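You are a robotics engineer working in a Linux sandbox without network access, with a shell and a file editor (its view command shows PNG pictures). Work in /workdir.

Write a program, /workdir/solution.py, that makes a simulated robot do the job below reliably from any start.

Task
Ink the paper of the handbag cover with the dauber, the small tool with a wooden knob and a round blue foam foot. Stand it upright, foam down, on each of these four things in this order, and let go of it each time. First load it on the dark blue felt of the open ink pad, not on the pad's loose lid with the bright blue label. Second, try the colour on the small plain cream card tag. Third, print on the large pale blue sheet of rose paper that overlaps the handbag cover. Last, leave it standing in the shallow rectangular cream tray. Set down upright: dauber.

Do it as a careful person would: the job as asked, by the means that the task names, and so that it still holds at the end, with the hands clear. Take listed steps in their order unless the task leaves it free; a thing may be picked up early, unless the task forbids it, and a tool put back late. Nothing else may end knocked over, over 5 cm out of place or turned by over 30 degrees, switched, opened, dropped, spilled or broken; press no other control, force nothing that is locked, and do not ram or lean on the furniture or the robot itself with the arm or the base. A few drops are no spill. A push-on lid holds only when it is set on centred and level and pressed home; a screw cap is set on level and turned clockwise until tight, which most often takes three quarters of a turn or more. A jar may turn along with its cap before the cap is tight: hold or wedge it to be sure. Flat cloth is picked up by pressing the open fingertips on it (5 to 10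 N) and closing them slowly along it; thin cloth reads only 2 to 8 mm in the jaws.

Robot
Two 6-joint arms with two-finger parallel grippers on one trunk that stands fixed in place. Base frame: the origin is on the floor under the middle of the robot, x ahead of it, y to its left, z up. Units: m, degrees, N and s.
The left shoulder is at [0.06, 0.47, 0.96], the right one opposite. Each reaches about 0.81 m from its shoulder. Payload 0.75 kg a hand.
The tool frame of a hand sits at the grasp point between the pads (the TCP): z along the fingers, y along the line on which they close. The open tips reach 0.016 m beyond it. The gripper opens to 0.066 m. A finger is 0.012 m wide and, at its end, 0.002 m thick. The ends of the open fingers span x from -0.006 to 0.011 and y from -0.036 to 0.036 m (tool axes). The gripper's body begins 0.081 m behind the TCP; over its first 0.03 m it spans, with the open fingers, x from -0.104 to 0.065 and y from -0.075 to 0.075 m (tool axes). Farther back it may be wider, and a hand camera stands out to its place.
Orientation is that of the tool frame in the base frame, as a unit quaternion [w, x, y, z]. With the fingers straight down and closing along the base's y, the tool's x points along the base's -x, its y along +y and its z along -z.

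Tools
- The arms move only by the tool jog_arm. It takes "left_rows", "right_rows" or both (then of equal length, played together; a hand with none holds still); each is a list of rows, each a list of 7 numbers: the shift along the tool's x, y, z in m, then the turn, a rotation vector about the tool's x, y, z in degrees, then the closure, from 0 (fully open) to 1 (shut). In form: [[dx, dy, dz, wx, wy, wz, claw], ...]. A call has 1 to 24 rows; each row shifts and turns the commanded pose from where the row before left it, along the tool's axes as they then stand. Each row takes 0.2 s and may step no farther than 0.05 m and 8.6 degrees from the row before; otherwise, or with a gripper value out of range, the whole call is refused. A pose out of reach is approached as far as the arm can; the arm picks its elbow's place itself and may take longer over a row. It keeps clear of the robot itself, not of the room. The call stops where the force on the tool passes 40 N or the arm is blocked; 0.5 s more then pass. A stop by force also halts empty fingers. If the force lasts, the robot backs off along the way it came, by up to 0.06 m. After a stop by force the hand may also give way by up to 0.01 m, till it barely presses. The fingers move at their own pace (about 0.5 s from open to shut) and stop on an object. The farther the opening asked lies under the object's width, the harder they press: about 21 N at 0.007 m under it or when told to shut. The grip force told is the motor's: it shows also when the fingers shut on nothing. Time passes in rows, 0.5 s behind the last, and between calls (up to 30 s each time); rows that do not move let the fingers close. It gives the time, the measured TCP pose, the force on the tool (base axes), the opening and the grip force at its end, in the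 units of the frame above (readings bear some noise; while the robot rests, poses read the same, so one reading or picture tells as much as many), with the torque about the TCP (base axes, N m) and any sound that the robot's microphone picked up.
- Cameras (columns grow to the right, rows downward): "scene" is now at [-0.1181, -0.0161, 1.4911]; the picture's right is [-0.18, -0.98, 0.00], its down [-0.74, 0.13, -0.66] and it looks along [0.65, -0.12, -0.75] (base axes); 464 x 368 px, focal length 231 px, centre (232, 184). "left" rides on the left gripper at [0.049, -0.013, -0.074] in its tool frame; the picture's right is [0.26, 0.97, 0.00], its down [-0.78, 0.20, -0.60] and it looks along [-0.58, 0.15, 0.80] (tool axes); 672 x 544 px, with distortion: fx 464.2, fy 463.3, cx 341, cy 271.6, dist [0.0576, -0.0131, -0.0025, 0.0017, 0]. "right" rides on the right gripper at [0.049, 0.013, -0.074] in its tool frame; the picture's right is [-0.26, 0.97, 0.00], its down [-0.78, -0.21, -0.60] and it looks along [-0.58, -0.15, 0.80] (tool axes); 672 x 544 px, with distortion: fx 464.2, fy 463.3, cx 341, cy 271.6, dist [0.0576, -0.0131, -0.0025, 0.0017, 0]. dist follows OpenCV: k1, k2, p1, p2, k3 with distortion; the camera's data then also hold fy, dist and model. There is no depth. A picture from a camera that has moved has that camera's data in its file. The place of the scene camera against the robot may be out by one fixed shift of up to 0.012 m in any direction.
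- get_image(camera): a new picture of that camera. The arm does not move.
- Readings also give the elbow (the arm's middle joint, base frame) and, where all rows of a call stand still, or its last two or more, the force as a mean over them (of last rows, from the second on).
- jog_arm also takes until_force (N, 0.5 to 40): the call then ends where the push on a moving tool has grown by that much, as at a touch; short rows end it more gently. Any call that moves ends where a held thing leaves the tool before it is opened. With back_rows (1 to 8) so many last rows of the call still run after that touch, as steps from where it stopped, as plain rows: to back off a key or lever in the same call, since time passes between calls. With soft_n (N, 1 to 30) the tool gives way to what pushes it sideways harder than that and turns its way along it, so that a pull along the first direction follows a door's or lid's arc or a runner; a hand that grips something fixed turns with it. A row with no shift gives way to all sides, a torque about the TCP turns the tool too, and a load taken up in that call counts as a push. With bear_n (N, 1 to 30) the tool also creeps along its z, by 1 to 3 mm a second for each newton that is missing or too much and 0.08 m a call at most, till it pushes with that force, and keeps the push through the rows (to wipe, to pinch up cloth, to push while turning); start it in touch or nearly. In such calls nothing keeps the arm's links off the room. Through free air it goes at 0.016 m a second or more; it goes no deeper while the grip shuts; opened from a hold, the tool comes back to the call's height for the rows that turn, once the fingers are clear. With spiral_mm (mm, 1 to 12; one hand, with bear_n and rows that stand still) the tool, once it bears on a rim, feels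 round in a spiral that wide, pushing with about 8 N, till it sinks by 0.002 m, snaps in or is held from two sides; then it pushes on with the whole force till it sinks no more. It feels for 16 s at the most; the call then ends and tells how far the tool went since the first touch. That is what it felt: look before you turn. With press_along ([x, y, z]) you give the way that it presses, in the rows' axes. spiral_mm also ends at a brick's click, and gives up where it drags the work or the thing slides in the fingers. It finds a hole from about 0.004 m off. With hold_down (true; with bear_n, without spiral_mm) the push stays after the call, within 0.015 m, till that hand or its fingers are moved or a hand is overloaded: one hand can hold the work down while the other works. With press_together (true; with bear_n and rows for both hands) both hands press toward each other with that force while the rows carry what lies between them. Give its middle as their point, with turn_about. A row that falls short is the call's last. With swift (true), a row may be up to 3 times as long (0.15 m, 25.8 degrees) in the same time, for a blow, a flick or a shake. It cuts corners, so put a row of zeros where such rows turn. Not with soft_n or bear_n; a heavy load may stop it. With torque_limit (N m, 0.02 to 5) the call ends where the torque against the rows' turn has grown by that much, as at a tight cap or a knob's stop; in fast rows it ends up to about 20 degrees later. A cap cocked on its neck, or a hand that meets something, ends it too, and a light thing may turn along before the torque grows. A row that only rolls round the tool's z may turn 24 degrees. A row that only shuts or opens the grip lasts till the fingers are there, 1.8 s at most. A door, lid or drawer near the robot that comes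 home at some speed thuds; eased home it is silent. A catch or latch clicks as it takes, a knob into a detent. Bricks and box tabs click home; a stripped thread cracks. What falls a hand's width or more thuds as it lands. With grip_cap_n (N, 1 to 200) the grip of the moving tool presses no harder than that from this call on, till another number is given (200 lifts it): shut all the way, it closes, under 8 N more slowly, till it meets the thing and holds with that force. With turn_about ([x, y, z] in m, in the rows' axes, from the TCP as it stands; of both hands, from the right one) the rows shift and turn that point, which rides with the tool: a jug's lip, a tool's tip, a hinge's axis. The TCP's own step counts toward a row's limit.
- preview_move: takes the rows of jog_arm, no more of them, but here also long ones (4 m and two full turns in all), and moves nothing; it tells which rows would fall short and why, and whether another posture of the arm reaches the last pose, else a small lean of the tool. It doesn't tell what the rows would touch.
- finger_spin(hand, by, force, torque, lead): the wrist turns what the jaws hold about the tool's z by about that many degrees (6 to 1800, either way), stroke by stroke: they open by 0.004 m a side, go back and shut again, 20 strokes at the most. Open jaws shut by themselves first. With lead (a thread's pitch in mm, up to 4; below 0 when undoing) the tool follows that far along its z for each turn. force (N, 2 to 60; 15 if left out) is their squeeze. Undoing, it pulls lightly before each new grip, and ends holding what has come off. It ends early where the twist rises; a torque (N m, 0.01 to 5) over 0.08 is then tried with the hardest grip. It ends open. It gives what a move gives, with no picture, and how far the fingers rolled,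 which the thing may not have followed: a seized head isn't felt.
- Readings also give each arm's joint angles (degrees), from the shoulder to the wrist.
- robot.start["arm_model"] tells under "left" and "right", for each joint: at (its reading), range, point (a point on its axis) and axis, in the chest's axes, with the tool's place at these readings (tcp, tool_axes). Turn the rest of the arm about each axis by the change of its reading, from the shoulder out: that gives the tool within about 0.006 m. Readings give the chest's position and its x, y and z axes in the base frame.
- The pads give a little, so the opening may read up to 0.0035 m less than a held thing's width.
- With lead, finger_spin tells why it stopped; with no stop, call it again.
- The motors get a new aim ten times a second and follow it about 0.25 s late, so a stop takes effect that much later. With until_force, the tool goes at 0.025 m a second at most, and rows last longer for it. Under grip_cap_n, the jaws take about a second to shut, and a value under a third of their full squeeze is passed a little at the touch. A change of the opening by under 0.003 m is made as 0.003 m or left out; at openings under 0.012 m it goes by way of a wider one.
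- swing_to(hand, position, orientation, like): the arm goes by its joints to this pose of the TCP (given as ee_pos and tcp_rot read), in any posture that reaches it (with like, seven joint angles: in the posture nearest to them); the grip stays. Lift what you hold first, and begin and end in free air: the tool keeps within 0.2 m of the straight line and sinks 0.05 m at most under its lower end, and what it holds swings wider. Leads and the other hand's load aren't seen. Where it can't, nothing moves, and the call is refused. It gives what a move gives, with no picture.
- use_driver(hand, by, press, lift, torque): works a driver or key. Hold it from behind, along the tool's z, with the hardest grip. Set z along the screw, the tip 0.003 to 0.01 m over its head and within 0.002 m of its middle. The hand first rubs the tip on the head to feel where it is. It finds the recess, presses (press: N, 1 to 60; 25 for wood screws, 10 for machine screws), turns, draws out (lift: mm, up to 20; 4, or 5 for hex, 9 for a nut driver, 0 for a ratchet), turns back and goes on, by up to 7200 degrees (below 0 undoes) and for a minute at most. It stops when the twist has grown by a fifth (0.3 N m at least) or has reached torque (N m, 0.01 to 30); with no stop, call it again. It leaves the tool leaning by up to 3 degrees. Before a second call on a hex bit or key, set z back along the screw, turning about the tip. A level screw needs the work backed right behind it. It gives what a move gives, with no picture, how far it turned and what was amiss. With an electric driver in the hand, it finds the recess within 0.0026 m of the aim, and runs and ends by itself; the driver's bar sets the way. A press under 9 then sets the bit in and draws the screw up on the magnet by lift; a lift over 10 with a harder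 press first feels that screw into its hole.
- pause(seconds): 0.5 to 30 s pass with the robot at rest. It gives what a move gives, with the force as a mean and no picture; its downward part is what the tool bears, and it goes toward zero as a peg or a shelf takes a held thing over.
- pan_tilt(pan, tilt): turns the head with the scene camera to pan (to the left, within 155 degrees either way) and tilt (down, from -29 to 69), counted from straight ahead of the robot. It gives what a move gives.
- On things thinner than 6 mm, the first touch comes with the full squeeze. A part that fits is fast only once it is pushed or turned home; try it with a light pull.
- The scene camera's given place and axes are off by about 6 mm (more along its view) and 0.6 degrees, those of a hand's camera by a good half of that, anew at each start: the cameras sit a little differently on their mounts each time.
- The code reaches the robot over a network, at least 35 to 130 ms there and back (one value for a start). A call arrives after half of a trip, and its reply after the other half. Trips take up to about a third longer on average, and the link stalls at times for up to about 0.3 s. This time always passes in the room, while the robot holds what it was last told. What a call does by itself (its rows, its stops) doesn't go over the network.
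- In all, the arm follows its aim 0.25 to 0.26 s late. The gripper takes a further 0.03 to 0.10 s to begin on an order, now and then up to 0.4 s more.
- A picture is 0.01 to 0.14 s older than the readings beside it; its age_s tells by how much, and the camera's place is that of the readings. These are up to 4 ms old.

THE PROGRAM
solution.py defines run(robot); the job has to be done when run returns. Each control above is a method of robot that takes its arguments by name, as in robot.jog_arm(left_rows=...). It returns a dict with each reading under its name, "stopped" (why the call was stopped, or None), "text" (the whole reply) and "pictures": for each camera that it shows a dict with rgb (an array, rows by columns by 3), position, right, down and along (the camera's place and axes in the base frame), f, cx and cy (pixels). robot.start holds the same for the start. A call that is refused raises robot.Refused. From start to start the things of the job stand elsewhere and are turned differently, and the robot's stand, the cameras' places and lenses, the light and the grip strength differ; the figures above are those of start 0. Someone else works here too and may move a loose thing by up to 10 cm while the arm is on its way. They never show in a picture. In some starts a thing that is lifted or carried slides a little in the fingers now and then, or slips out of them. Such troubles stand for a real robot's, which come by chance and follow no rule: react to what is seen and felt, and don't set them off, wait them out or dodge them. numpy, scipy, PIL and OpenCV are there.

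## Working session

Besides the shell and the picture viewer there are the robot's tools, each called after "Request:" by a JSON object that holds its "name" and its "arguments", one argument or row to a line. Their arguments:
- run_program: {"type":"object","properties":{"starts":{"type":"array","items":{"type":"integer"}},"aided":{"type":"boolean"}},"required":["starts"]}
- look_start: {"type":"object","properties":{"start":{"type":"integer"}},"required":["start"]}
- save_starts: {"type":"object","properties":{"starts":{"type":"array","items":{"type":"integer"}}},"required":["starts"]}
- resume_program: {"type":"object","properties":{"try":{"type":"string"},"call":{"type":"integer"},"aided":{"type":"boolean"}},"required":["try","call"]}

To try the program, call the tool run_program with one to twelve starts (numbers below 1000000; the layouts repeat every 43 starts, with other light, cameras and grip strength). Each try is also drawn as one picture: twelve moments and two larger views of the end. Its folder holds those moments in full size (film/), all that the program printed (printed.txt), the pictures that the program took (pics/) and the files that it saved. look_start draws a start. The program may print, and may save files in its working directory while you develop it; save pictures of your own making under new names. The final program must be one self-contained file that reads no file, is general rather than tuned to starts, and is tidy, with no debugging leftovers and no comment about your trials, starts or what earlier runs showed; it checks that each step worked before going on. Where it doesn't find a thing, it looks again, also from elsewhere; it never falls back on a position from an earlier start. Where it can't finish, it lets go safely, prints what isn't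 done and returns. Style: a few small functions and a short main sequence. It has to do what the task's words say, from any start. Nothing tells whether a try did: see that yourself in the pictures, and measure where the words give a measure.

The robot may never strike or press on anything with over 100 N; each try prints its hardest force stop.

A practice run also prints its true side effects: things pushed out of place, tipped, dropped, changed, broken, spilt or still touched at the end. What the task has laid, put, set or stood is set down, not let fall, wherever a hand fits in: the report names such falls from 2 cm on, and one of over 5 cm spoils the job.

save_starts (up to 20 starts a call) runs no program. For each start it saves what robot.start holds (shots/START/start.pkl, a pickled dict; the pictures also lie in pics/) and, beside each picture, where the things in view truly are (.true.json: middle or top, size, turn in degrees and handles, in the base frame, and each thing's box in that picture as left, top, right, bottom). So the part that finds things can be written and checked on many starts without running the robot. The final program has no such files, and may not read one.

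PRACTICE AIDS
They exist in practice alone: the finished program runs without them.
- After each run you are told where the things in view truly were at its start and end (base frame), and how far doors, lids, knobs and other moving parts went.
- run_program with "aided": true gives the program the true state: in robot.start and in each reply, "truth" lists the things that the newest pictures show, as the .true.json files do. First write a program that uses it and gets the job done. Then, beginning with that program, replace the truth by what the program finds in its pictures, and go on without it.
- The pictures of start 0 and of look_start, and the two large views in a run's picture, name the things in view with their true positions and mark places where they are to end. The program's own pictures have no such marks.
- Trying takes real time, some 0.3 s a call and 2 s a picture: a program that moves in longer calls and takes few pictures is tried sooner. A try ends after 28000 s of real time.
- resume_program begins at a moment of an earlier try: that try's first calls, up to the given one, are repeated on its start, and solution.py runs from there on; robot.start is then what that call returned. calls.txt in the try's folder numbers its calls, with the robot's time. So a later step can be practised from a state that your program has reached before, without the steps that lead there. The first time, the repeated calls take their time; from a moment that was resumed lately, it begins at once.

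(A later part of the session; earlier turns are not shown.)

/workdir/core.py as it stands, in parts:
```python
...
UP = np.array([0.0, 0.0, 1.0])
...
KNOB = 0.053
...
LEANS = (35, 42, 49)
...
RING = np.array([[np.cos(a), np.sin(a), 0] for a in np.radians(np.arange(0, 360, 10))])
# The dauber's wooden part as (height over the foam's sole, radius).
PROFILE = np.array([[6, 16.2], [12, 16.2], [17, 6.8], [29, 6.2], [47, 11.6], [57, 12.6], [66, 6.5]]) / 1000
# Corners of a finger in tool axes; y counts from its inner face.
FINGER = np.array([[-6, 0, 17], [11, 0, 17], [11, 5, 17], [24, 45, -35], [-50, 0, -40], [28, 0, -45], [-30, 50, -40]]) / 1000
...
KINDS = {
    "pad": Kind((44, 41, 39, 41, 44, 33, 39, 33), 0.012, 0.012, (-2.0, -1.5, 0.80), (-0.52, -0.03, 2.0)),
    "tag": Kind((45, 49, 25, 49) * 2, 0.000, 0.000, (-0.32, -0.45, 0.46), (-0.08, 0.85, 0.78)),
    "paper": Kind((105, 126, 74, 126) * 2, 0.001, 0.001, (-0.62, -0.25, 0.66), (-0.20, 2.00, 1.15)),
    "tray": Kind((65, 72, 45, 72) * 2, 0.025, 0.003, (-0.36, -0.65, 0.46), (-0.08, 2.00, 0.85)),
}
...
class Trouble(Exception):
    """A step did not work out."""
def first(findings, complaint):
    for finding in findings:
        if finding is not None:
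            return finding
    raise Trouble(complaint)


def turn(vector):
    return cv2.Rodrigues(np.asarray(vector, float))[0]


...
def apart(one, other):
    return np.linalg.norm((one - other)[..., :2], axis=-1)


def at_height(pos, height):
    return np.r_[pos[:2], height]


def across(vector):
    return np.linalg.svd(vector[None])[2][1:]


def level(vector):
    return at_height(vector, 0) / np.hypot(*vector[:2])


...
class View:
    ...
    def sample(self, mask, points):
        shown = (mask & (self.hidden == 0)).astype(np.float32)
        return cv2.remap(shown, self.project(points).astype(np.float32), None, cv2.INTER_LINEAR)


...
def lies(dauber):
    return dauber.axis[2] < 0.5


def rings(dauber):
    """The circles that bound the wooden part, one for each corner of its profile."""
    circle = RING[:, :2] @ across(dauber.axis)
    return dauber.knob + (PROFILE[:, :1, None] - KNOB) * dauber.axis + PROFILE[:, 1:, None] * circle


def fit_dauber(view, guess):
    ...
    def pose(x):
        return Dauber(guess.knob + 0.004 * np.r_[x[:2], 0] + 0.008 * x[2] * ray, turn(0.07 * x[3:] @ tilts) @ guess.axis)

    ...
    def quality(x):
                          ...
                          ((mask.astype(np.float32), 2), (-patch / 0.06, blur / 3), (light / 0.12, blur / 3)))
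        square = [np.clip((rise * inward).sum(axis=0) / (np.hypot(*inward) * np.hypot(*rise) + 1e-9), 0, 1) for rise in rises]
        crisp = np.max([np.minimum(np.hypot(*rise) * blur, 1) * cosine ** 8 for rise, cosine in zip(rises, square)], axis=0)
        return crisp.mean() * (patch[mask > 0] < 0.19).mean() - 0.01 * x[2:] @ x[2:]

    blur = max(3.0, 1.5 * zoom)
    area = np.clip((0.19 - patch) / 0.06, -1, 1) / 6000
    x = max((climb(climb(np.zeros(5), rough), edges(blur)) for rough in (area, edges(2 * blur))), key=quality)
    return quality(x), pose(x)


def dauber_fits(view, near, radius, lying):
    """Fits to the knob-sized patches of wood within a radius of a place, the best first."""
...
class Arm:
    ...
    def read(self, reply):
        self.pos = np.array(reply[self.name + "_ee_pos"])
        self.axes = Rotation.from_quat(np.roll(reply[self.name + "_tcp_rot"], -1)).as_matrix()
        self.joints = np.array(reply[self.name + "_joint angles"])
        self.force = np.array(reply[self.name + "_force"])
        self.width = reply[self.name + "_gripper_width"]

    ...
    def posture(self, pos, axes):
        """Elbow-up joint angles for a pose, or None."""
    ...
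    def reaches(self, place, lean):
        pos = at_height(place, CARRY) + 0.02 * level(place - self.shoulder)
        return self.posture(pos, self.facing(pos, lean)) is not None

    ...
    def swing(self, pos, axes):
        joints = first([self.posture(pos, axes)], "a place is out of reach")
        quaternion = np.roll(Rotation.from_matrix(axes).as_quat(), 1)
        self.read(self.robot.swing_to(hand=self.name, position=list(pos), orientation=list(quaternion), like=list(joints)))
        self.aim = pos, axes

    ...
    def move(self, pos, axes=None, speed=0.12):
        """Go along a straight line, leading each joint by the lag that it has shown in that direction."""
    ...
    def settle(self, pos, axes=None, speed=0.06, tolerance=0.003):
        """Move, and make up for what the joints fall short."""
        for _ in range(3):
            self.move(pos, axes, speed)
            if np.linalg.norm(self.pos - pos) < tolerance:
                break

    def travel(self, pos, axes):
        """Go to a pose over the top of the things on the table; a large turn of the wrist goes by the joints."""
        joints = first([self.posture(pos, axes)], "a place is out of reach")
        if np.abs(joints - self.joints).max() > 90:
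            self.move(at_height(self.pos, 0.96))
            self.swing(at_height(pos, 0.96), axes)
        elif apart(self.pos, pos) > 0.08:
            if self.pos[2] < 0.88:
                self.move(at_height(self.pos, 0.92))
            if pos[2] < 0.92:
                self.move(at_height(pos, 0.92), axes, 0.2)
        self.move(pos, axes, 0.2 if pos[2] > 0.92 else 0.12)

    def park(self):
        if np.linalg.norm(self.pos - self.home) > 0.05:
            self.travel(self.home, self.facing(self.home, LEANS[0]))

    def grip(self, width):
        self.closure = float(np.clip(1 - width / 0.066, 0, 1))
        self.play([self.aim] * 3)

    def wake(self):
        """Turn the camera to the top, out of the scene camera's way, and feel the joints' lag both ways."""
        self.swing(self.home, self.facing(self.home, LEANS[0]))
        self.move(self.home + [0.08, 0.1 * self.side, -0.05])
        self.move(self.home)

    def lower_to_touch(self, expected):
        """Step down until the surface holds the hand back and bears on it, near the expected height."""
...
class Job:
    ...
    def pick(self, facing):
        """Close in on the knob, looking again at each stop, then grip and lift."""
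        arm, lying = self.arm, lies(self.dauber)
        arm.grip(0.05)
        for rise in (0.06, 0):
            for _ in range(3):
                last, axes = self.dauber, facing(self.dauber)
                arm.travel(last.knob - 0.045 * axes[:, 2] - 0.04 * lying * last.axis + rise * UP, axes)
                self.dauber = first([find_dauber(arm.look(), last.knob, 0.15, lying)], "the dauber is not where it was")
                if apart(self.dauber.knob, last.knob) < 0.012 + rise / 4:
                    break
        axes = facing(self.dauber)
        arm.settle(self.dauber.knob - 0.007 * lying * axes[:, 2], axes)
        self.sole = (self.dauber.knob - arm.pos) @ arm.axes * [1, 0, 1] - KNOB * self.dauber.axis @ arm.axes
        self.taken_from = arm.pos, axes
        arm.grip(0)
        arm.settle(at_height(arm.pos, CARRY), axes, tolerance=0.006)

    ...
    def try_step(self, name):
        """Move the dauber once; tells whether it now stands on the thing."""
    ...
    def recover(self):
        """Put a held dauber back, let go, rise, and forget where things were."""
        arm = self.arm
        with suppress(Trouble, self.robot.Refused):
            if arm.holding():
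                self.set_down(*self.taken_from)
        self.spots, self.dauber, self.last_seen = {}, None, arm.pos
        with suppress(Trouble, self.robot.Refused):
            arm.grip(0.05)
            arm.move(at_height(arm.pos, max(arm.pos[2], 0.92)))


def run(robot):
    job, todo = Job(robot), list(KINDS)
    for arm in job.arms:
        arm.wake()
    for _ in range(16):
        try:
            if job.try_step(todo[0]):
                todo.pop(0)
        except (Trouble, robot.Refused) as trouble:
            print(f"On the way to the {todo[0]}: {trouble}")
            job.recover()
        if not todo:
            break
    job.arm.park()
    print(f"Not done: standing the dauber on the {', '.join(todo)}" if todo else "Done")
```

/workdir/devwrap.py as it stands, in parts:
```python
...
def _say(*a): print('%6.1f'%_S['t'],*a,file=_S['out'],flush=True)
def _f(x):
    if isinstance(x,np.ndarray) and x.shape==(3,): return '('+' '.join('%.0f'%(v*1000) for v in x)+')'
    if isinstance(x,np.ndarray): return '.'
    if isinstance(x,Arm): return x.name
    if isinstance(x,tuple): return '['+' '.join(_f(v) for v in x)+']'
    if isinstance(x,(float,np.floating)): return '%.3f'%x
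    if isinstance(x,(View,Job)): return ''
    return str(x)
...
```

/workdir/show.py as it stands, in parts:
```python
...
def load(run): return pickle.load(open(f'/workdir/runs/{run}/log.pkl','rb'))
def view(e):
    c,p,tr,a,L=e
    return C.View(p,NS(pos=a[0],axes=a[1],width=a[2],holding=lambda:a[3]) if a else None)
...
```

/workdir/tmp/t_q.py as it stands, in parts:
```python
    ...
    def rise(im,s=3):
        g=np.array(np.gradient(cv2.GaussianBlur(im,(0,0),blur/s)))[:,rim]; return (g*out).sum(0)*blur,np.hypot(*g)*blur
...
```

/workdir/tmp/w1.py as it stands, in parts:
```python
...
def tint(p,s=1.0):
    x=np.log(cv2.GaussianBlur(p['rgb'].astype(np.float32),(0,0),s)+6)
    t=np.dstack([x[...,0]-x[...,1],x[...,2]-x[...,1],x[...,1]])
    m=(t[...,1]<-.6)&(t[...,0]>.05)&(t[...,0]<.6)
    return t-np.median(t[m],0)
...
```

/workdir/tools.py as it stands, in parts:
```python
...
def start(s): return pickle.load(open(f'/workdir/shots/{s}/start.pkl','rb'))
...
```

```bash
cd /workdir; cp core.py tmp/core_v5.py; python - <<'E'
s=open('core.py').read()
def rep(a,b):
    global s
    assert s.count(a)==1,(s.count(a),a)
    s=s.replace(a,b)
rep('''# The dauber's wooden part as (height over the foam's sole, radius).
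PROFILE = np.array([[6, 16.2], [12, 16.2], [17, 6.8], [29, 6.2], [47, 11.6], [57, 12.6], [66, 6.5]]) / 1000
''','''# The dauber's parts as (height over the sole, radius).
WOOD = np.array([[6, 16.2], [12, 16.2], [17, 6.8], [29, 6.2], [47, 11.6], [57, 12.6], [66, 6.5]]) / 1000
FOAM = np.array([[2, 14]]) / 1000
''')
rep('''def rings(dauber):
    """The circles that bound the wooden part, one for each corner of its profile."""
    circle = RING[:, :2] @ across(dauber.axis)
    return dauber.knob + (PROFILE[:, :1, None] - KNOB) * dauber.axis + PROFILE[:, 1:, None] * circle
''','''def rings(dauber, part=WOOD):
    """The circles that bound a part of the dauber, one for each corner of its profile."""
    circle = RING[:, :2] @ across(dauber.axis)
    return dauber.knob + (part[:, :1, None] - KNOB) * dauber.axis + part[:, 1:, None] * circle
''')
rep('''    return quality(x), pose(x)
''','''    blue_foot = view.sample(view.tint[..., 2] > 0.75, rings(pose(x), FOAM)).mean()
    return quality(x) + 0.25 * blue_foot * lies(guess), pose(x)
''')
rep('''    def travel(self, pos, axes):
        """Go to a pose over the top of the things on the table; a large turn of the wrist goes by the joints."""
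        joints = first([self.posture(pos, axes)], "a place is out of reach")
        if np.abs(joints - self.joints).max() > 90:
            self.move(at_height(self.pos, 0.96))
            self.swing(at_height(pos, 0.96), axes)
        elif apart(self.pos, pos) > 0.08:
            if self.pos[2] < 0.88:
                self.move(at_height(self.pos, 0.92))
            if pos[2] < 0.92:
''','''    def rise(self, height):
        """Go up to a height; a stretched arm draws in as it goes."""
        climb, stretched = height - self.pos[2], self.joints[3] < 60
        if climb > 0.04:
            self.move(self.pos + climb * (UP - 0.3 * stretched * level(self.pos - self.shoulder)))

    def travel(self, pos, axes):
        """Go to a pose over the top of the things on the table; a large turn of the wrist goes by the joints."""
        joints = first([self.posture(pos, axes)], "a place is out of reach")
        if np.abs(joints - self.joints).max() > 90:
            self.rise(0.97)
            self.swing(at_height(pos, 0.96), axes)
        elif apart(self.pos, pos) > 0.08:
            self.rise(0.92)
            if pos[2] < 0.92:
''')
rep('''        arm.settle(self.dauber.knob - 0.007 * lying * axes[:, 2], axes)
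''','''        if lying:
            arm.settle(self.dauber.knob - 0.007 * axes[:, 2] + 0.03 * UP, axes)
            arm.lower_to_touch(self.dauber.knob[2])
            self.dauber = self.dauber._replace(knob=at_height(self.dauber.knob, arm.pos[2] - 0.005))
            arm.settle(arm.pos + 0.005 * UP, axes)
        else:
            arm.settle(self.dauber.knob, axes)
''')
rep('''            arm.move(at_height(arm.pos, max(arm.pos[2], 0.92)))


def run(robot):
    job, todo = Job(robot), list(KINDS)
    for arm in job.arms:
        arm.wake()
    for _ in range(16):
        try:
            if job.try_step(todo[0]):
                todo.pop(0)
        except (Trouble, robot.Refused) as trouble:
            print(f"On the way to the {todo[0]}: {trouble}")
            job.recover()
        if not todo:
            break
    job.arm.park()
''','''            arm.rise(0.92)

    def stand_on(self, name):
        for _ in range(8):
            try:
                if self.try_step(name):
                    return True
            except (Trouble, self.robot.Refused) as trouble:
                print(f"On the way to the {name}: {trouble}")
                self.recover()
        return False


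def run(robot):
    job, todo = Job(robot), list(KINDS)
    for arm in job.arms:
        with suppress(Trouble, robot.Refused):
            arm.wake()
    while todo and job.stand_on(todo[0]):
        todo.pop(0)
    with suppress(Trouble, robot.Refused):
        job.arm.park()
''')
open('core.py','w').write(s)
E
cat > tmp/t_ly2.py <<'E'
import sys,glob,pickle,numpy as np
sys.path.insert(0,'/workdir')
import core as C, show
T=[];F=[]
for run,idx in (('013_start52',list(range(5,29))),('013_start55',list(range(11,38))+[70,97])):
    L=show.load(run)
    for i in idx:
        e=L[i]; d=[t for t in e[2] or [] if t['name']=='ink dauber' and 'centre' in t]
        for n,ar,res in e[4]:
            if n=='dauber_fits' and ar[2]:
                fits=C.dauber_fits(show.view(e),*ar)
                print(run[-2:],i,e[0],' '.join('%.2f%s'%(q,'*' if d and np.linalg.norm((f.knob-.02*f.axis-d[0]['centre'])[:2])<.025 else '') for q,f in fits[:4]),'| old %.2f'%(res[0][0] if res else 0))
E
python tmp/t_ly2.py
```

```text
52 6 right 0.83* 0.22 0.16 0.15 | old 0.59
52 8 right 0.75* 0.22 0.22 0.22 | old 0.50
52 9 right 0.75* 0.25 0.20 0.19 | old 0.50
52 10 right 0.16 0.15 0.15 0.13 | old 0.16
52 10 right 0.17 0.15 0.11 | old 0.36
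52 11 right 0.21 0.16 0.15 0.14 | old 0.21
52 12 right 0.74* 0.29 0.22 0.22 | old 0.49
52 13 left 0.18 0.02 | old 0.18
52 14 right 0.10 0.07 | old 0.10
52 15 right 0.24 0.20 0.17 0.11 | old 0.24
52 16 right 0.92* 0.79* 0.21 0.21 | old 0.77
52 18 right 0.89* 0.18 0.16* 0.04 | old 0.64
52 19 right 0.88* 0.23 0.18 0.16* | old 0.63
52 20 left 1.06* 0.20* 0.14 0.01 | old 0.88
52 22 left 1.17* 1.16* 0.19* 0.01 | old 0.93
52 23 left 1.14* 0.20* 0.00 | old 0.89
52 25 left 1.01* 0.19* 0.07 0.00 | old 0.86
52 27 left 1.16* 0.18* 0.04 0.01 | old 0.91
52 28 left 1.16* 0.20* 0.00 | old 0.92
55 12 left 0.72* 0.12 | old 0.54
55 14 right 0.10 0.07 0.06 0.06 | old 0.10
55 15 right 0.24 0.24 0.23 0.21 | old 0.24
55 16 right 0.23 0.20 0.20 0.20 | old 0.23
55 16 right 0.24 0.22 0.21 0.16 | old 0.44
55 17 right 0.09 0.08 0.05 0.04 | old 0.09
55 18 right 0.17 0.16 0.16 0.14 | old 0.17
55 19 right 0.32 0.18 0.18 0.17 | old 0.32
55 20 right 0.08 0.08 0.07 0.05 | old 0.08
55 21 right 0.21 0.20 0.14 0.13 | old 0.21
55 22 right 0.19 0.15 0.14 0.13 | old 0.19
55 23 right 0.13 0.09 0.08 0.07 | old 0.13
55 24 right 0.14 0.11 0.06 0.03 | old 0.11
55 25 right 0.12 0.10 0.07 0.07 | old 0.10
55 26 left 0.76* 0.07 | old 0.51
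55 27 left 0.28 0.09 0.03 0.02 | old 0.03
55 28 left 0.05 0.04 0.03 -0.00 | old 0.05
55 29 left 0.15* 0.02 | old 0.11
55 30 left 0.01 | old 0.01
55 31 left 0.10 0.02 | old 0.06
55 32 left 0.01 0.00 | old 0.01
55 33 left 0.03 0.03 -0.00 | old 0.03
55 34 left 0.31 0.30 0.29 0.28 | old 0.30
55 35 right 0.17 0.07 0.04 0.03 | old 0.17
55 36 right 0.17 0.16 0.15 0.15 | old 0.17
55 37 right 0.23 0.20 0.18 0.17 | old 0.23
55 70 right 0.28 0.24 0.21 0.19 | old 0.28
55 70 right 0.22 0.21 0.17 0.16 | old 0.50
55 97 right 0.25 0.24 0.21 0.18 | old 0.25
55 97 right 0.26 0.24 0.21 0.20 | old 0.48
```

```bash
cd /workdir
cat > devdrop.py <<'E'

# ======== development: tip the dauber over once, to practise the recovery ========
_pick=Job.pick
def _pick2(self,facing):
    _pick(self,facing)
    rng=_S.setdefault('rng',np.random.default_rng(int(abs(sum(self.robot.start['right_ee_pos'])+sum(self.robot.start['left_force']))*1e4)))
    _S['n']=_S.get('n',0)+1
    if _S['n']==_S.setdefault('at',rng.choice([1,2,2,3,3,4])):
        arm=self.arm; a=rng.uniform(0,2*np.pi); p0,a0=arm.pos,arm.axes
        for k in range(16):
            ax=turn(.6*np.array([np.cos(a+k*.4),np.sin(a+k*.4),0]))@a0
            if ax[2,2]>-.55: continue
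            try: arm.move(p0-.03*UP,ax); break
            except Trouble: pass
        arm.grip(.05); _say('DROPPED'); print('dropped at pick',_S['n'],_f(arm.pos))
        self.robot.pause(seconds=2)
        arm.move(p0,a0)
        raise Trouble('test drop')
Job.pick=_pick2
_run2=run
def run(robot):
    for k in('rng','n','at'): _S.pop(k,None)
    _run2(robot)
E
cat > devmove.py <<'E'

# ======== development: spoil the beliefs by 7-10 cm, as if things had been moved ========
_plan=Job.plan
def _plan2(self,place):
    rng=_S.setdefault('rng',np.random.default_rng(int(abs(sum(self.robot.start['right_ee_pos'])+sum(self.robot.start['left_force']))*1e4)))
    def off(p):
        while True:
            a=rng.uniform(0,2*np.pi); q=p+rng.uniform(.07,.1)*np.array([np.cos(a),np.sin(a),0])
            if .23<q[0]<.70 and any(A.reaches(q,l) for A in self.arms for l in LEANS): return q
    name=[n for n in self.spots if self.spots[n].pos is place][0]; seen=_S.setdefault('seen',set())
    if name not in seen:
        seen.add(name)
        self.spots[name]=self.spots[name]._replace(pos=off(place)); place=self.spots[name].pos; _say('MOVED',name,_f(place))
        if name=='pad': self.dauber=self.dauber._replace(knob=off(self.dauber.knob)); _say('MOVED dauber',_f(self.dauber.knob))
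    return _plan(self,place)
Job.plan=_plan2
_run2=run
def run(robot):
    for k in('rng','seen'): _S.pop(k,None)
    _run2(robot)
E
cat core.py devwrap.py devdrop.py > solution.py; python -c "import solution"
```

```text
(no output)
```

Request:
{"name": "run_program", "arguments": {
  "starts": [52,53,55,57,58,59],
  "aided": true
}}

```text
start 52: the program ran to its end; ended at 455 s after 273 calls; force stops 1, the hardest at 40 N; side effects: dauber tipped; picture: runs/014_start52/film.png
truly, at the start (base frame, m): ink dauber middle [0.639, -0.229, 0.783], turned -2.0 degrees; ink pad middle [0.415, -0.048, 0.756], turned 10.0 degrees; card tag middle [0.231, 0.153, 0.75], turned 120.0 degrees; rose paper middle [0.568, 0.197, 0.751], its own corners [[0.452, 0.253, 0.75], [0.477, 0.107, 0.75], [0.684, 0.142, 0.75], [0.659, 0.288, 0.751]], 100% lying open; scrap tray top [0.285, -0.283, 0.753], turned -22.0 degrees; bone folder middle [0.485, -0.234, 0.753], turned -76.0 degrees; scrap tray middle [0.285, -0.283, 0.762], turned 66.0 degrees; eraser middle [0.545, -0.355, 0.756], turned -20.0 degrees; rubber stamp middle [0.59, -0.275, 0.763], turned -78.0 degrees; card tag middle [0.515, -0.435, 0.75], turned -84.0 degrees; rubber stamp middle [0.655, -0.295, 0.763], turned -98.0 degrees; brayer middle [0.547, -0.04, 0.753], turned -77.0 degrees; glue jar lid middle [0.66, -0.113, 0.756], turned -90.0 degrees; brayer roller middle [0.597, -0.028, 0.761], turned to 0.0 degrees (shut 0.0, open 360.0); glue jar middle [0.725, -0.215, 0.787], turned -102.0 degrees
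truly, at the end (base frame, m): ink dauber middle [0.43, -0.083, 0.771], turned 58.0 degrees; ink pad middle [0.415, -0.048, 0.756], turned 10.0 degrees; card tag middle [0.231, 0.153, 0.75], turned 120.0 degrees; rose paper middle [0.568, 0.197, 0.751], its own corners [[0.452, 0.253, 0.75], [0.477, 0.107, 0.75], [0.684, 0.142, 0.75], [0.659, 0.288, 0.751]], 100% lying open; scrap tray top [0.285, -0.283, 0.753], turned -22.0 degrees; card tag middle [0.51, -0.6, 0.75], turned -81.0 degrees; card tag middle [0.515, -0.435, 0.75], turned -84.0 degrees; scrap tray middle [0.285, -0.283, 0.762], turned 66.0 degrees; eraser middle [0.545, -0.355, 0.756], turned -20.0 degrees; emery board middle [0.625, 0.506, 0.751], turned -89.0 degrees; bare handbag cover middle [0.53, 0.726, 0.75], turned -92.0 degrees; handbag cover back panel middle [0.569, 0.347, 0.757], turned to -7.8 degrees (shut 90.0, open 0.0); green card leaf middle [0.66, -0.472, 0.764], turned to 158.0 degrees (shut 180.0, open 0.0); yellow card leaf middle [0.665, -0.597, 0.764], turned to 158.0 degrees (shut 180.0, open 0.0); bone folder middle [0.485, -0.234, 0.753], turned -76.0 degrees; bare handbag cover spine middle [0.532, 0.79, 0.75], turned to 0.0 degrees (shut 90.0, open 0.0)
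truly, parts that move: brayer roller turns from 0 (shut) to 360 (open) degrees: 0 at the start, 0 to 0 on the way, 0 at the end; handbag cover back panel turns from 90 (shut) to 0 (open) degrees: -7.8 at the start, -7.8 to -7.8 on the way, -7.8 at the end; bare handbag cover spine turns from 90 (shut) to 0 (open) degrees: 0 at the start, 0 to 0 on the way, 0 at the end; handbag cover spine turns from 90 (shut) to 0 (open) degrees: -0.4 at the start, -0.4 to -0.4 on the way, -0.4 at the end; green card leaf turns from 180 (shut) to 0 (open) degrees: 158 at the start, 158 to 158 on the way, 158 at the end; yellow card leaf turns from 180 (shut) to 0 (open) degrees: 158 at the start, 158 to 158 on the way, 158 at the end
dropped at pick 2 (416 -49 816)
On the way to the tag: test drop
On the way to the tag: the dauber is not where it was
On the way to the tag: stopped in row 1 (right hand): the force on the tool passed its limit at 40 N (the readings are from after the stop); the commanded pose is now the measured one
On the way to the tag: the dauber is not where it was
On the way to the tag: the dauber is not where it was
On the way to the tag: the dauber is not where it was
On the way to the tag: the dauber is not where it was
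On the way to the tag: the dauber is not where it was
Not done: standing the dauber on the tag, paper, tray
pad:1(-5 0 39) t 454.6

start 53: the program ran to its end; ended at 209 s after 134 calls; force stops 0; side effects: dauber tipped; picture: runs/014_start53/film.png
truly, at the start (base frame, m): ink dauber middle [0.6, -0.201, 0.783], turned -163.0 degrees; ink pad middle [0.336, -0.055, 0.756], turned -109.0 degrees; card tag middle [0.32, 0.143, 0.75], turned 8.0 degrees; rose paper middle [0.618, 0.147, 0.751], its own corners [[0.502, 0.203, 0.75], [0.527, 0.057, 0.75], [0.734, 0.092, 0.75], [0.709, 0.238, 0.751]], 100% lying open; scrap tray top [0.371, -0.368, 0.753], turned 160.0 degrees; scrap tray middle [0.371, -0.368, 0.762], turned -112.0 degrees; bone folder middle [0.535, -0.284, 0.753], turned -76.0 degrees; handbag cover middle [0.641, 0.175, 0.75], turned -80.0 degrees; handbag cover spine middle [0.63, 0.238, 0.751], turned to -0.4 degrees (shut 90.0, open 0.0); handbag cover back panel middle [0.619, 0.297, 0.757], turned to -7.8 degrees (shut 90.0, open 0.0); handbag cover flap middle [0.615, 0.322, 0.75], turned to 90.3 degrees (shut 90.0, open 0.0); brayer middle [0.597, -0.09, 0.753], turned -78.0 degrees; handbag cover top strip middle [0.61, 0.35, 0.758], turned to 97.9 degrees (shut 90.0, open 0.0)
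truly, at the end (base frame, m): ink dauber middle [0.605, -0.174, 0.764], turned 136.0 degrees; ink pad middle [0.336, -0.055, 0.756], turned -109.0 degrees; card tag middle [0.32, 0.143, 0.75], turned 8.0 degrees; rose paper middle [0.618, 0.147, 0.751], its own corners [[0.502, 0.203, 0.75], [0.527, 0.057, 0.75], [0.734, 0.092, 0.75], [0.709, 0.238, 0.751]], 100% lying open; scrap tray top [0.371, -0.368, 0.753], turned 160.0 degrees; scrap tray middle [0.371, -0.368, 0.762], turned -112.0 degrees; card tag middle [0.565, -0.485, 0.75], turned -84.0 degrees; card tag middle [0.56, -0.65, 0.75], turned -81.0 degrees; bare handbag cover middle [0.58, 0.676, 0.75], turned -92.0 degrees; handbag cover top strip middle [0.61, 0.35, 0.758], turned to 97.9 degrees (shut 90.0, open 0.0); bone folder middle [0.535, -0.284, 0.753], turned -76.0 degrees; bare handbag cover spine middle [0.582, 0.74, 0.75], turned to 0.0 degrees (shut 90.0, open 0.0); handbag cover flap middle [0.615, 0.322, 0.75], turned to 90.3 degrees (shut 90.0, open 0.0); emery board middle [0.675, 0.456, 0.751], turned -89.0 degrees; handbag cover back panel middle [0.619, 0.297, 0.757], turned to -7.8 degrees (shut 90.0, open 0.0); rubber stamp middle [0.64, -0.325, 0.763], turned -78.0 degrees
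truly, parts that move: handbag cover spine turns from 90 (shut) to 0 (open) degrees: -0.4 at the start, -0.4 to -0.4 on the way, -0.4 at the end; handbag cover back panel turns from 90 (shut) to 0 (open) degrees: -7.8 at the start, -7.8 to -7.8 on the way, -7.8 at the end; handbag cover flap turns from 90 (shut) to 0 (open) degrees: 90.3 at the start, 90.3 to 90.3 on the way, 90.3 at the end; handbag cover top strip turns from 90 (shut) to 0 (open) degrees: 97.9 at the start, 97.9 to 97.9 on the way, 97.9 at the end; bare handbag cover spine turns from 90 (shut) to 0 (open) degrees: 0 at the start, 0 to 0 on the way, 0 at the end; bare handbag cover back panel turns from 90 (shut) to 0 (open) degrees: 0 at the start, 0 to 0 on the way, 0 at the end; green card leaf turns from 180 (shut) to 0 (open) degrees: 158 at the start, 158 to 158 on the way, 158 at the end; brayer roller turns from 0 (shut) to 360 (open) degrees: 0 at the start, 0 to 0 on the way, 0 at the end
dropped at pick 1 (594 -192 818)
On the way to the pad: test drop
On the way to the pad: the dauber is not in the fingers
On the way to the pad: the dauber is not where it was
On the way to the pad: the dauber is not where it was
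On the way to the pad: the dauber is not where it was
On the way to the pad: the dauber is not where it was
On the way to the pad: the dauber is not where it was
On the way to the pad: the dauber is not where it was
Not done: standing the dauber on the pad, tag, paper, tray
 t 209.1

start 55: the program ran to its end; ended at 634 s after 497 calls; force stops 0; side effects: none; picture: runs/014_start55/film.png
truly, at the start (base frame, m): ink dauber middle [0.569, -0.158, 0.783], turned -97.0 degrees; ink pad middle [0.268, 0.067, 0.756], turned 14.0 degrees; card tag middle [0.336, 0.175, 0.75], turned -33.0 degrees; rose paper middle [0.568, 0.197, 0.751], its own corners [[0.452, 0.253, 0.75], [0.477, 0.107, 0.75], [0.684, 0.142, 0.75], [0.659, 0.288, 0.751]], 100% lying open; scrap tray top [0.248, -0.265, 0.753], turned -79.0 degrees; card tag middle [0.515, -0.435, 0.75], turned -84.0 degrees; card tag middle [0.51, -0.6, 0.75], turned -81.0 degrees; eraser middle [0.545, -0.355, 0.756], turned -20.0 degrees; scrap tray middle [0.248, -0.265, 0.762], turned 9.0 degrees; green card leaf middle [0.66, -0.472, 0.764], turned to 158.0 degrees (shut 180.0, open 0.0); bone folder middle [0.485, -0.234, 0.753], turned -76.0 degrees; folded card middle [0.66, -0.475, 0.75], turned -87.0 degrees; rubber stamp middle [0.59, -0.275, 0.763], turned -78.0 degrees; brayer middle [0.547, -0.04, 0.753], turned -77.0 degrees; yellow card leaf middle [0.665, -0.597, 0.764], turned to 158.0 degrees (shut 180.0, open 0.0); handbag cover middle [0.591, 0.225, 0.75], turned -80.0 degrees
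truly, at the end (base frame, m): ink dauber middle [0.388, 0.084, 0.783], turned -48.0 degrees; ink pad middle [0.268, 0.068, 0.756], turned 14.0 degrees; card tag middle [0.335, 0.177, 0.75], turned -33.0 degrees; rose paper middle [0.568, 0.197, 0.751], its own corners [[0.452, 0.253, 0.75], [0.477, 0.107, 0.75], [0.684, 0.142, 0.75], [0.659, 0.288, 0.751]], 100% lying open; scrap tray top [0.248, -0.265, 0.753], turned -79.0 degrees; card tag middle [0.51, -0.6, 0.75], turned -81.0 degrees; card tag middle [0.515, -0.435, 0.75], turned -84.0 degrees; eraser middle [0.545, -0.355, 0.756], turned -20.0 degrees; bare handbag cover middle [0.53, 0.726, 0.75], turned -92.0 degrees; emery board middle [0.625, 0.506, 0.751], turned -89.0 degrees; scrap tray middle [0.248, -0.265, 0.762], turned 9.0 degrees; handbag cover back panel middle [0.569, 0.347, 0.757], turned to -7.8 degrees (shut 90.0, open 0.0); green card leaf middle [0.66, -0.472, 0.764], turned to 158.0 degrees (shut 180.0, open 0.0); yellow card leaf middle [0.665, -0.597, 0.764], turned to 158.0 degrees (shut 180.0, open 0.0); bone folder middle [0.485, -0.234, 0.753], turned -76.0 degrees; handbag cover spine middle [0.58, 0.288, 0.75], turned to -0.3 degrees (shut 90.0, open 0.0)
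truly, parts that move: green card leaf turns from 180 (shut) to 0 (open) degrees: 158 at the start, 158 to 158 on the way, 158 at the end; yellow card leaf turns from 180 (shut) to 0 (open) degrees: 158 at the start, 158 to 158 on the way, 158 at the end; handbag cover back panel turns from 90 (shut) to 0 (open) degrees: -7.8 at the start, -7.8 to -7.8 on the way, -7.8 at the end; handbag cover spine turns from 90 (shut) to 0 (open) degrees: -0.4 at the start, -0.4 to -0.3 on the way, -0.3 at the end; brayer roller turns from 0 (shut) to 360 (open) degrees: 0 at the start, 0 to 0 on the way, 0 at the end
dropped at pick 3 (330 171 816)
On the way to the paper: test drop
On the way to the tray: the tray is not where it was
On the way to the tray: the tray is not where it was
On the way to the tray: the tray is not where it was
On the way to the tray: the tray is not where it was
On the way to the tray: the tray is not where it was
On the way to the tray: the tray is not where it was
On the way to the tray: the tray is not where it was
Not done: standing the dauber on the tray
pad:1(2 -1 39) tag:1(3 1 33) paper:1(-7 7 33) t 634.0

start 57: the program ran to its end; ended at 507 s after 366 calls; force stops 0; side effects: dauber tipped; picture: runs/014_start57/film.png
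truly, at the start (base frame, m): ink dauber middle [0.66, -0.131, 0.783], turned 115.0 degrees; ink pad middle [0.412, 0.039, 0.756], turned -81.0 degrees; card tag middle [0.482, 0.218, 0.75], turned -111.0 degrees; rose paper middle [0.668, 0.247, 0.751], its own corners [[0.552, 0.303, 0.75], [0.577, 0.157, 0.75], [0.784, 0.192, 0.75], [0.759, 0.338, 0.751]], 100% lying open; scrap tray top [0.342, -0.25, 0.753], turned 163.0 degrees; card tag middle [0.61, -0.55, 0.75], turned -81.0 degrees
truly, at the end (base frame, m): ink dauber middle [0.353, -0.067, 0.764], turned 178.0 degrees; ink pad middle [0.413, 0.038, 0.756], turned -81.0 degrees; card tag middle [0.482, 0.218, 0.75], turned -111.0 degrees; rose paper middle [0.668, 0.247, 0.751], its own corners [[0.552, 0.303, 0.75], [0.577, 0.157, 0.75], [0.784, 0.192, 0.75], [0.759, 0.338, 0.751]], 100% lying open; scrap tray top [0.342, -0.25, 0.753], turned 163.0 degrees; card tag middle [0.61, -0.55, 0.75], turned -81.0 degrees; scrap tray middle [0.342, -0.25, 0.762], turned -109.0 degrees; card tag middle [0.615, -0.385, 0.75], turned -84.0 degrees; handbag cover back panel middle [0.669, 0.397, 0.757], turned to -7.8 degrees (shut 90.0, open 0.0); eraser middle [0.645, -0.305, 0.756], turned -20.0 degrees; emery board middle [0.725, 0.556, 0.751], turned -89.0 degrees; bare handbag cover middle [0.63, 0.776, 0.75], turned -92.0 degrees; handbag cover spine middle [0.68, 0.338, 0.751], turned to -0.4 degrees (shut 90.0, open 0.0)
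truly, parts that move: handbag cover back panel turns from 90 (shut) to 0 (open) degrees: -7.8 at the start, -7.8 to -7.8 on the way, -7.8 at the end; handbag cover spine turns from 90 (shut) to 0 (open) degrees: -0.4 at the start, -0.4 to -0.4 on the way, -0.4 at the end; green card leaf turns from 180 (shut) to 0 (open) degrees: 158 at the start, 158 to 158 on the way, 158 at the end; yellow card leaf turns from 180 (shut) to 0 (open) degrees: 158 at the start, 158 to 158 on the way, 158 at the end; brayer roller turns from 0 (shut) to 360 (open) degrees: 0 at the start, 0 to 0 on the way, 0 at the end
dropped at pick 2 (408 36 813)
On the way to the tag: test drop
On the way to the tag: it found no way there; nothing moved
On the way to the tag: it found no way there; nothing moved
On the way to the tag: it found no way there; nothing moved
On the way to the tag: stopped in row 5 (right hand): the held thing left the tool; the commanded pose is now the measured one
On the way to the tag: the dauber is not where it was
On the way to the tag: it found no way there; nothing moved
Not done: standing the dauber on the tag, paper, tray
pad:1(-2 -1 39) t 506.6

start 58: the program ran to its end; ended at 894 s after 640 calls; force stops 0; side effects: dauber tipped; dauber on the floor; picture: runs/014_start58/film.png
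truly, at the start (base frame, m): ink dauber middle [0.67, -0.178, 0.783], turned -80.0 degrees; ink pad middle [0.412, 0.037, 0.756], turned 159.0 degrees; card tag middle [0.271, 0.181, 0.75], turned 0.0 degrees; rose paper middle [0.618, 0.197, 0.751], its own corners [[0.502, 0.253, 0.75], [0.527, 0.107, 0.75], [0.734, 0.142, 0.75], [0.709, 0.288, 0.751]], 100% lying open; scrap tray top [0.319, -0.132, 0.753], turned -24.0 degrees; scrap tray middle [0.319, -0.132, 0.762], turned 64.0 degrees; bone folder middle [0.535, -0.234, 0.753], turned -76.0 degrees; rubber stamp middle [0.64, -0.275, 0.763], turned -78.0 degrees; eraser middle [0.595, -0.355, 0.756], turned -20.0 degrees; brayer middle [0.597, -0.04, 0.753], turned -78.0 degrees; brayer roller middle [0.647, -0.029, 0.761], turned to 0.0 degrees (shut 0.0, open 360.0); card tag middle [0.565, -0.435, 0.75], turned -84.0 degrees; handbag cover spine middle [0.63, 0.288, 0.751], turned to -0.4 degrees (shut 90.0, open 0.0); handbag cover middle [0.641, 0.225, 0.75], turned -80.0 degrees; glue jar lid middle [0.71, -0.114, 0.756], turned -90.0 degrees; handbag cover back panel middle [0.619, 0.347, 0.757], turned to -7.8 degrees (shut 90.0, open 0.0)
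truly, at the end (base frame, m): ink pad middle [0.413, 0.038, 0.756], turned 160.0 degrees; card tag middle [0.271, 0.181, 0.75], turned 0.0 degrees; rose paper middle [0.618, 0.197, 0.751], its own corners [[0.502, 0.253, 0.75], [0.527, 0.107, 0.75], [0.734, 0.142, 0.75], [0.709, 0.288, 0.751]], 100% lying open; scrap tray top [0.319, -0.132, 0.753], turned -24.0 degrees; card tag middle [0.56, -0.6, 0.75], turned -81.0 degrees; card tag middle [0.565, -0.435, 0.75], turned -84.0 degrees; handbag cover top strip middle [0.61, 0.4, 0.758], turned to 97.9 degrees (shut 90.0, open 0.0); eraser middle [0.595, -0.355, 0.756], turned -20.0 degrees; bare handbag cover middle [0.58, 0.726, 0.75], turned -92.0 degrees; handbag cover back panel middle [0.619, 0.347, 0.757], turned to -7.8 degrees (shut 90.0, open 0.0); emery board middle [0.675, 0.506, 0.751], turned -89.0 degrees; green card leaf middle [0.71, -0.472, 0.764], turned to 158.0 degrees (shut 180.0, open 0.0); bone folder middle [0.535, -0.234, 0.753], turned -76.0 degrees; bare handbag cover spine middle [0.582, 0.79, 0.75], turned to 0.0 degrees (shut 90.0, open 0.0); yellow card leaf middle [0.715, -0.597, 0.764], turned to 158.0 degrees (shut 180.0, open 0.0); folded card middle [0.715, -0.6, 0.75], turned -95.0 degrees
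truly, parts that move: brayer roller turns from 0 (shut) to 360 (open) degrees: 0 at the start, 0 to 0 on the way, 0 at the end; handbag cover spine turns from 90 (shut) to 0 (open) degrees: -0.4 at the start, -0.4 to -0.4 on the way, -0.4 at the end; handbag cover back panel turns from 90 (shut) to 0 (open) degrees: -7.8 at the start, -7.8 to -7.8 on the way, -7.8 at the end; handbag cover top strip turns from 90 (shut) to 0 (open) degrees: 97.9 at the start, 97.9 to 97.9 on the way, 97.9 at the end; handbag cover flap turns from 90 (shut) to 0 (open) degrees: 90.3 at the start, 90.3 to 90.3 on the way, 90.3 at the end; green card leaf turns from 180 (shut) to 0 (open) degrees: 158 at the start, 158 to 158 on the way, 158 at the end; yellow card leaf turns from 180 (shut) to 0 (open) degrees: 158 at the start, 158 to 158 on the way, 158 at the end; bare handbag cover spine turns from 90 (shut) to 0 (open) degrees: 0 at the start, 0 to 0 on the way, 0 at the end
dropped at pick 2 (417 46 818)
On the way to the tag: test drop
On the way to the tag: the dauber was not found
On the way to the tag: the dauber was not found
On the way to the tag: the dauber was not found
On the way to the tag: the dauber was not found
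On the way to the tag: the dauber was not found
On the way to the tag: the dauber was not found
On the way to the tag: the dauber was not found
Not done: standing the dauber on the tag, paper, tray
pad:1(-1 6 39) t 894.2

start 59: the program ran to its end; ended at 837 s after 611 calls; force stops 0; side effects: scrap tray tipped; scrap tray was pushed out of place; picture: runs/014_start59/film.png
truly, at the start (base frame, m): ink dauber middle [0.678, -0.256, 0.783], turned 7.0 degrees; ink pad middle [0.379, -0.043, 0.756], turned -170.0 degrees; card tag middle [0.448, 0.154, 0.75], turned 139.0 degrees; rose paper middle [0.618, 0.147, 0.751], its own corners [[0.502, 0.203, 0.75], [0.527, 0.057, 0.75], [0.734, 0.092, 0.75], [0.709, 0.238, 0.751]], 100% lying open; scrap tray top [0.416, -0.324, 0.753], turned -179.0 degrees; card tag middle [0.56, -0.65, 0.75], turned -81.0 degrees
truly, at the end (base frame, m): ink dauber middle [0.381, 0.075, 0.783], turned -168.0 degrees; ink pad middle [0.377, -0.042, 0.756], turned -170.0 degrees; card tag middle [0.448, 0.154, 0.75], turned 139.0 degrees; rose paper middle [0.621, 0.149, 0.751], its own corners [[0.505, 0.205, 0.75], [0.529, 0.059, 0.75], [0.736, 0.094, 0.75], [0.712, 0.24, 0.751]], 100% lying open; card tag middle [0.565, -0.485, 0.75], turned -84.0 degrees; card tag middle [0.56, -0.65, 0.75], turned -81.0 degrees; eraser middle [0.595, -0.405, 0.756], turned -20.0 degrees; bare handbag cover middle [0.58, 0.676, 0.75], turned -92.0 degrees; bone folder middle [0.535, -0.284, 0.753], turned -76.0 degrees; handbag cover top strip middle [0.61, 0.35, 0.758], turned to 97.9 degrees (shut 90.0, open 0.0); bare handbag cover spine middle [0.582, 0.74, 0.75], turned to 0.0 degrees (shut 90.0,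 open 0.0); emery board middle [0.675, 0.456, 0.751], turned -89.0 degrees; rubber stamp middle [0.64, -0.325, 0.763], turned -78.0 degrees; handbag cover back panel middle [0.619, 0.297, 0.757], turned to -7.9 degrees (shut 90.0, open 0.0); green card leaf middle [0.71, -0.522, 0.764], turned to 158.0 degrees (shut 180.0, open 0.0); folded card middle [0.71, -0.525, 0.75], turned -87.0 degrees
truly, parts that move: bare handbag cover spine turns from 90 (shut) to 0 (open) degrees: 0 at the start, 0 to 0 on the way, 0 at the end; handbag cover back panel turns from 90 (shut) to 0 (open) degrees: -7.8 at the start, -7.9 to -7.8 on the way, -7.9 at the end; bare handbag cover back panel turns from 90 (shut) to 0 (open) degrees: 0 at the start, 0 to 0 on the way, 0 at the end; handbag cover spine turns from 90 (shut) to 0 (open) degrees: -0.4 at the start, -0.4 to -0.3 on the way, -0.3 at the end; green card leaf turns from 180 (shut) to 0 (open) degrees: 158 at the start, 158 to 158 on the way, 158 at the end; brayer roller turns from 0 (shut) to 360 (open) degrees: 0 at the start, 0 to 0 on the way, 0 at the end; yellow card leaf turns from 180 (shut) to 0 (open) degrees: 158 at the start, 158 to 158 on the way, 158 at the end; handbag cover top strip turns from 90 (shut) to 0 (open) degrees: 97.9 at the start, 97.9 to 97.9 on the way, 97.9 at the end
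dropped at pick 2 (389 -39 816)
On the way to the tag: test drop
On the way to the tray: the tray is not where it was
On the way to the tray: the tray was not found
On the way to the tray: the tray was not found
On the way to the tray: the tray was not found
On the way to the tray: the tray was not found
On the way to the tray: the tray was not found
On the way to the tray: the tray was not found
Not done: standing the dauber on the tray
pad:1(3 2 39) tag:1(-9 -3 33) paper:1(-1 2 33) t 836.5
```

```bash
cd /workdir; cp tmp/core_v4.py solution.py; awk '/RESULT paper/{f=1} f' runs/014_start55/out.txt | grep -v "grip\|>> use\| move " | head -60 | cut -c1-170
```

```text
 192.5 RESULT paper True (-7 7 33) 0
 192.5 >> stand_on  tray
 192.5 >> try_step  tray
 192.5 >> plan  (258 -256 753)
 192.5 >> pick  <function Job.try_step.<locals>.<lambda> at 0x7fd1e7f73ec0>
 195.8 PIC 29 left true dauber ('(561 204 784)', 0)
 195.8    dauber_fits  (557 195 793) 0.150 False -> [0.923 [(557 196 793) (-4 -25 1000)]]
 197.4 PIC 30 left true dauber ('(561 204 784)', 0)
 197.4    dauber_fits  (557 196 793) 0.150 False -> [0.907 [(555 191 795) (-2 -20 1000)]]
 201.8 >> scene 
 201.8 PIC 31 scene true dauber ('(561 201 839)', 2)
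 201.8    find_room  -> (400 76 750)
 201.8 >> set_down  (399 75 804) .
 217.3    left lower_to_touch 0.804 at (400 76 794) err  F [-1.6  4.7 10.9] w 0.0192 
 220.6 >> try_step  tray
 220.6 >> plan  (258 -256 753)
 223.5 >> pick  <function Job.try_step.<locals>.<lambda> at 0x7fd1e7f73ec0>
 229.2 PIC 32 right true dauber ('(411 89 783)', 0)
 229.2    dauber_fits  (400 76 794) 0.150 False -> [0.939 [(408 77 791) (13 81 997)]] [0.245 [(384 90 795) (45 46 998)]]
 230.6 PIC 33 right true dauber ('(411 89 783)', 0)
 230.6    dauber_fits  (408 77 791) 0.150 False -> [0.920 [(407 83 791) (28 17 999)]]
 237.2 >> carry  tray
 241.3 PIC 34 right true dauber ('(278 -307 837)', 6)
 241.3    find_spot  tray (258 -256 753) 0.140 0.280 None -> None
 243.1 PIC 35 right true dauber ('(303 -374 833)', 7)
 243.1    find_spot  tray (258 -256 753) 0.140 0.280 None -> [(241 -268 753) 0.209]
 244.8 PIC 36 right true dauber ('(260 -319 826)', 6)
 244.8    find_spot  tray (241 -268 753) 0.140 0.280 None -> None
 246.5 PIC 37 right true dauber ('(293 -382 825)', 6)
 246.5    find_spot  tray (241 -268 753) 0.140 0.280 None -> None
 248.8 PIC 38 right true dauber ('(232 -252 828)', 6)
 248.8    find_spot  tray (241 -268 753) 0.140 0.280 None -> None
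 250.5 PIC 39 right true dauber ('(264 -317 828)', 6)
 250.5    find_spot  tray (241 -268 753) 0.140 0.280 None -> None
 250.5 >> recover 
 250.5 >> set_down  (406 83 790) .
 263.8    right lower_to_touch 0.790 at (406 82 790) err  F [-12.4 -17.   10.2] w 0.0201 
 269.4 >> try_step  tray
 269.4 >> locate  tray
 273.0 >> scene 
 273.0 PIC 40 scene true dauber ('(406 88 783)', 0)
 273.0    find_spot  pad (380 0 762) 0.460 0.620 -> [(270 73 762) 0.000]
 273.0    find_spot  tag (380 0 750) 0.460 0.620 -> [(343 187 750) 0.942]
 273.0    find_spot  paper (380 0 751) 0.460 0.620 -> [(575 203 751) 0.105]
 273.0    find_spot  tray (380 0 753) 0.460 0.620 -> [(258 -256 753) 0.209]
 273.0 >> locate_dauber 
 279.7 PIC 41 left true dauber ('(406 88 783)', 0)
 279.7    dauber_fits  (401 58 803) 0.200 False -> [0.972 [(404 88 801) (-15 -34 999)]] [0.104 [(387 213 797) (22 4 1000)]]
 279.7 >> plan  (258 -256 753)
 283.1 >> pick  <function Job.try_step.<locals>.<lambda> at 0x7fd1eaa2c720>
 288.6 PIC 42 right true dauber ('(406 88 783)', 0)
 288.6    dauber_fits  (404 88 801) 0.150 False -> [0.947 [(405 76 792) (10 70 998)]] [0.239 [(387 95 800) (-20 22 1000)]]
 290.1 PIC 43 right true dauber ('(406 88 783)', 0)
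 290.1    dauber_fits  (405 76 792) 0.150 False -> [0.962 [(402 82 790) (36 30 999)]]
 295.5 >> carry  tray
 299.5 PIC 44 right true dauber ('(285 -304 841)', 9)
 299.5    find_spot  tray (258 -256 753) 0.140 0.280 None -> None
 301.2 PIC 45 right true dauber ('(299 -372 829)', 7)
 301.2    find_spot  tray (258 -256 753) 0.140 0.280 None -> None
 303.6 PIC 46 right true dauber ('(251 -242 830)', 6)
```

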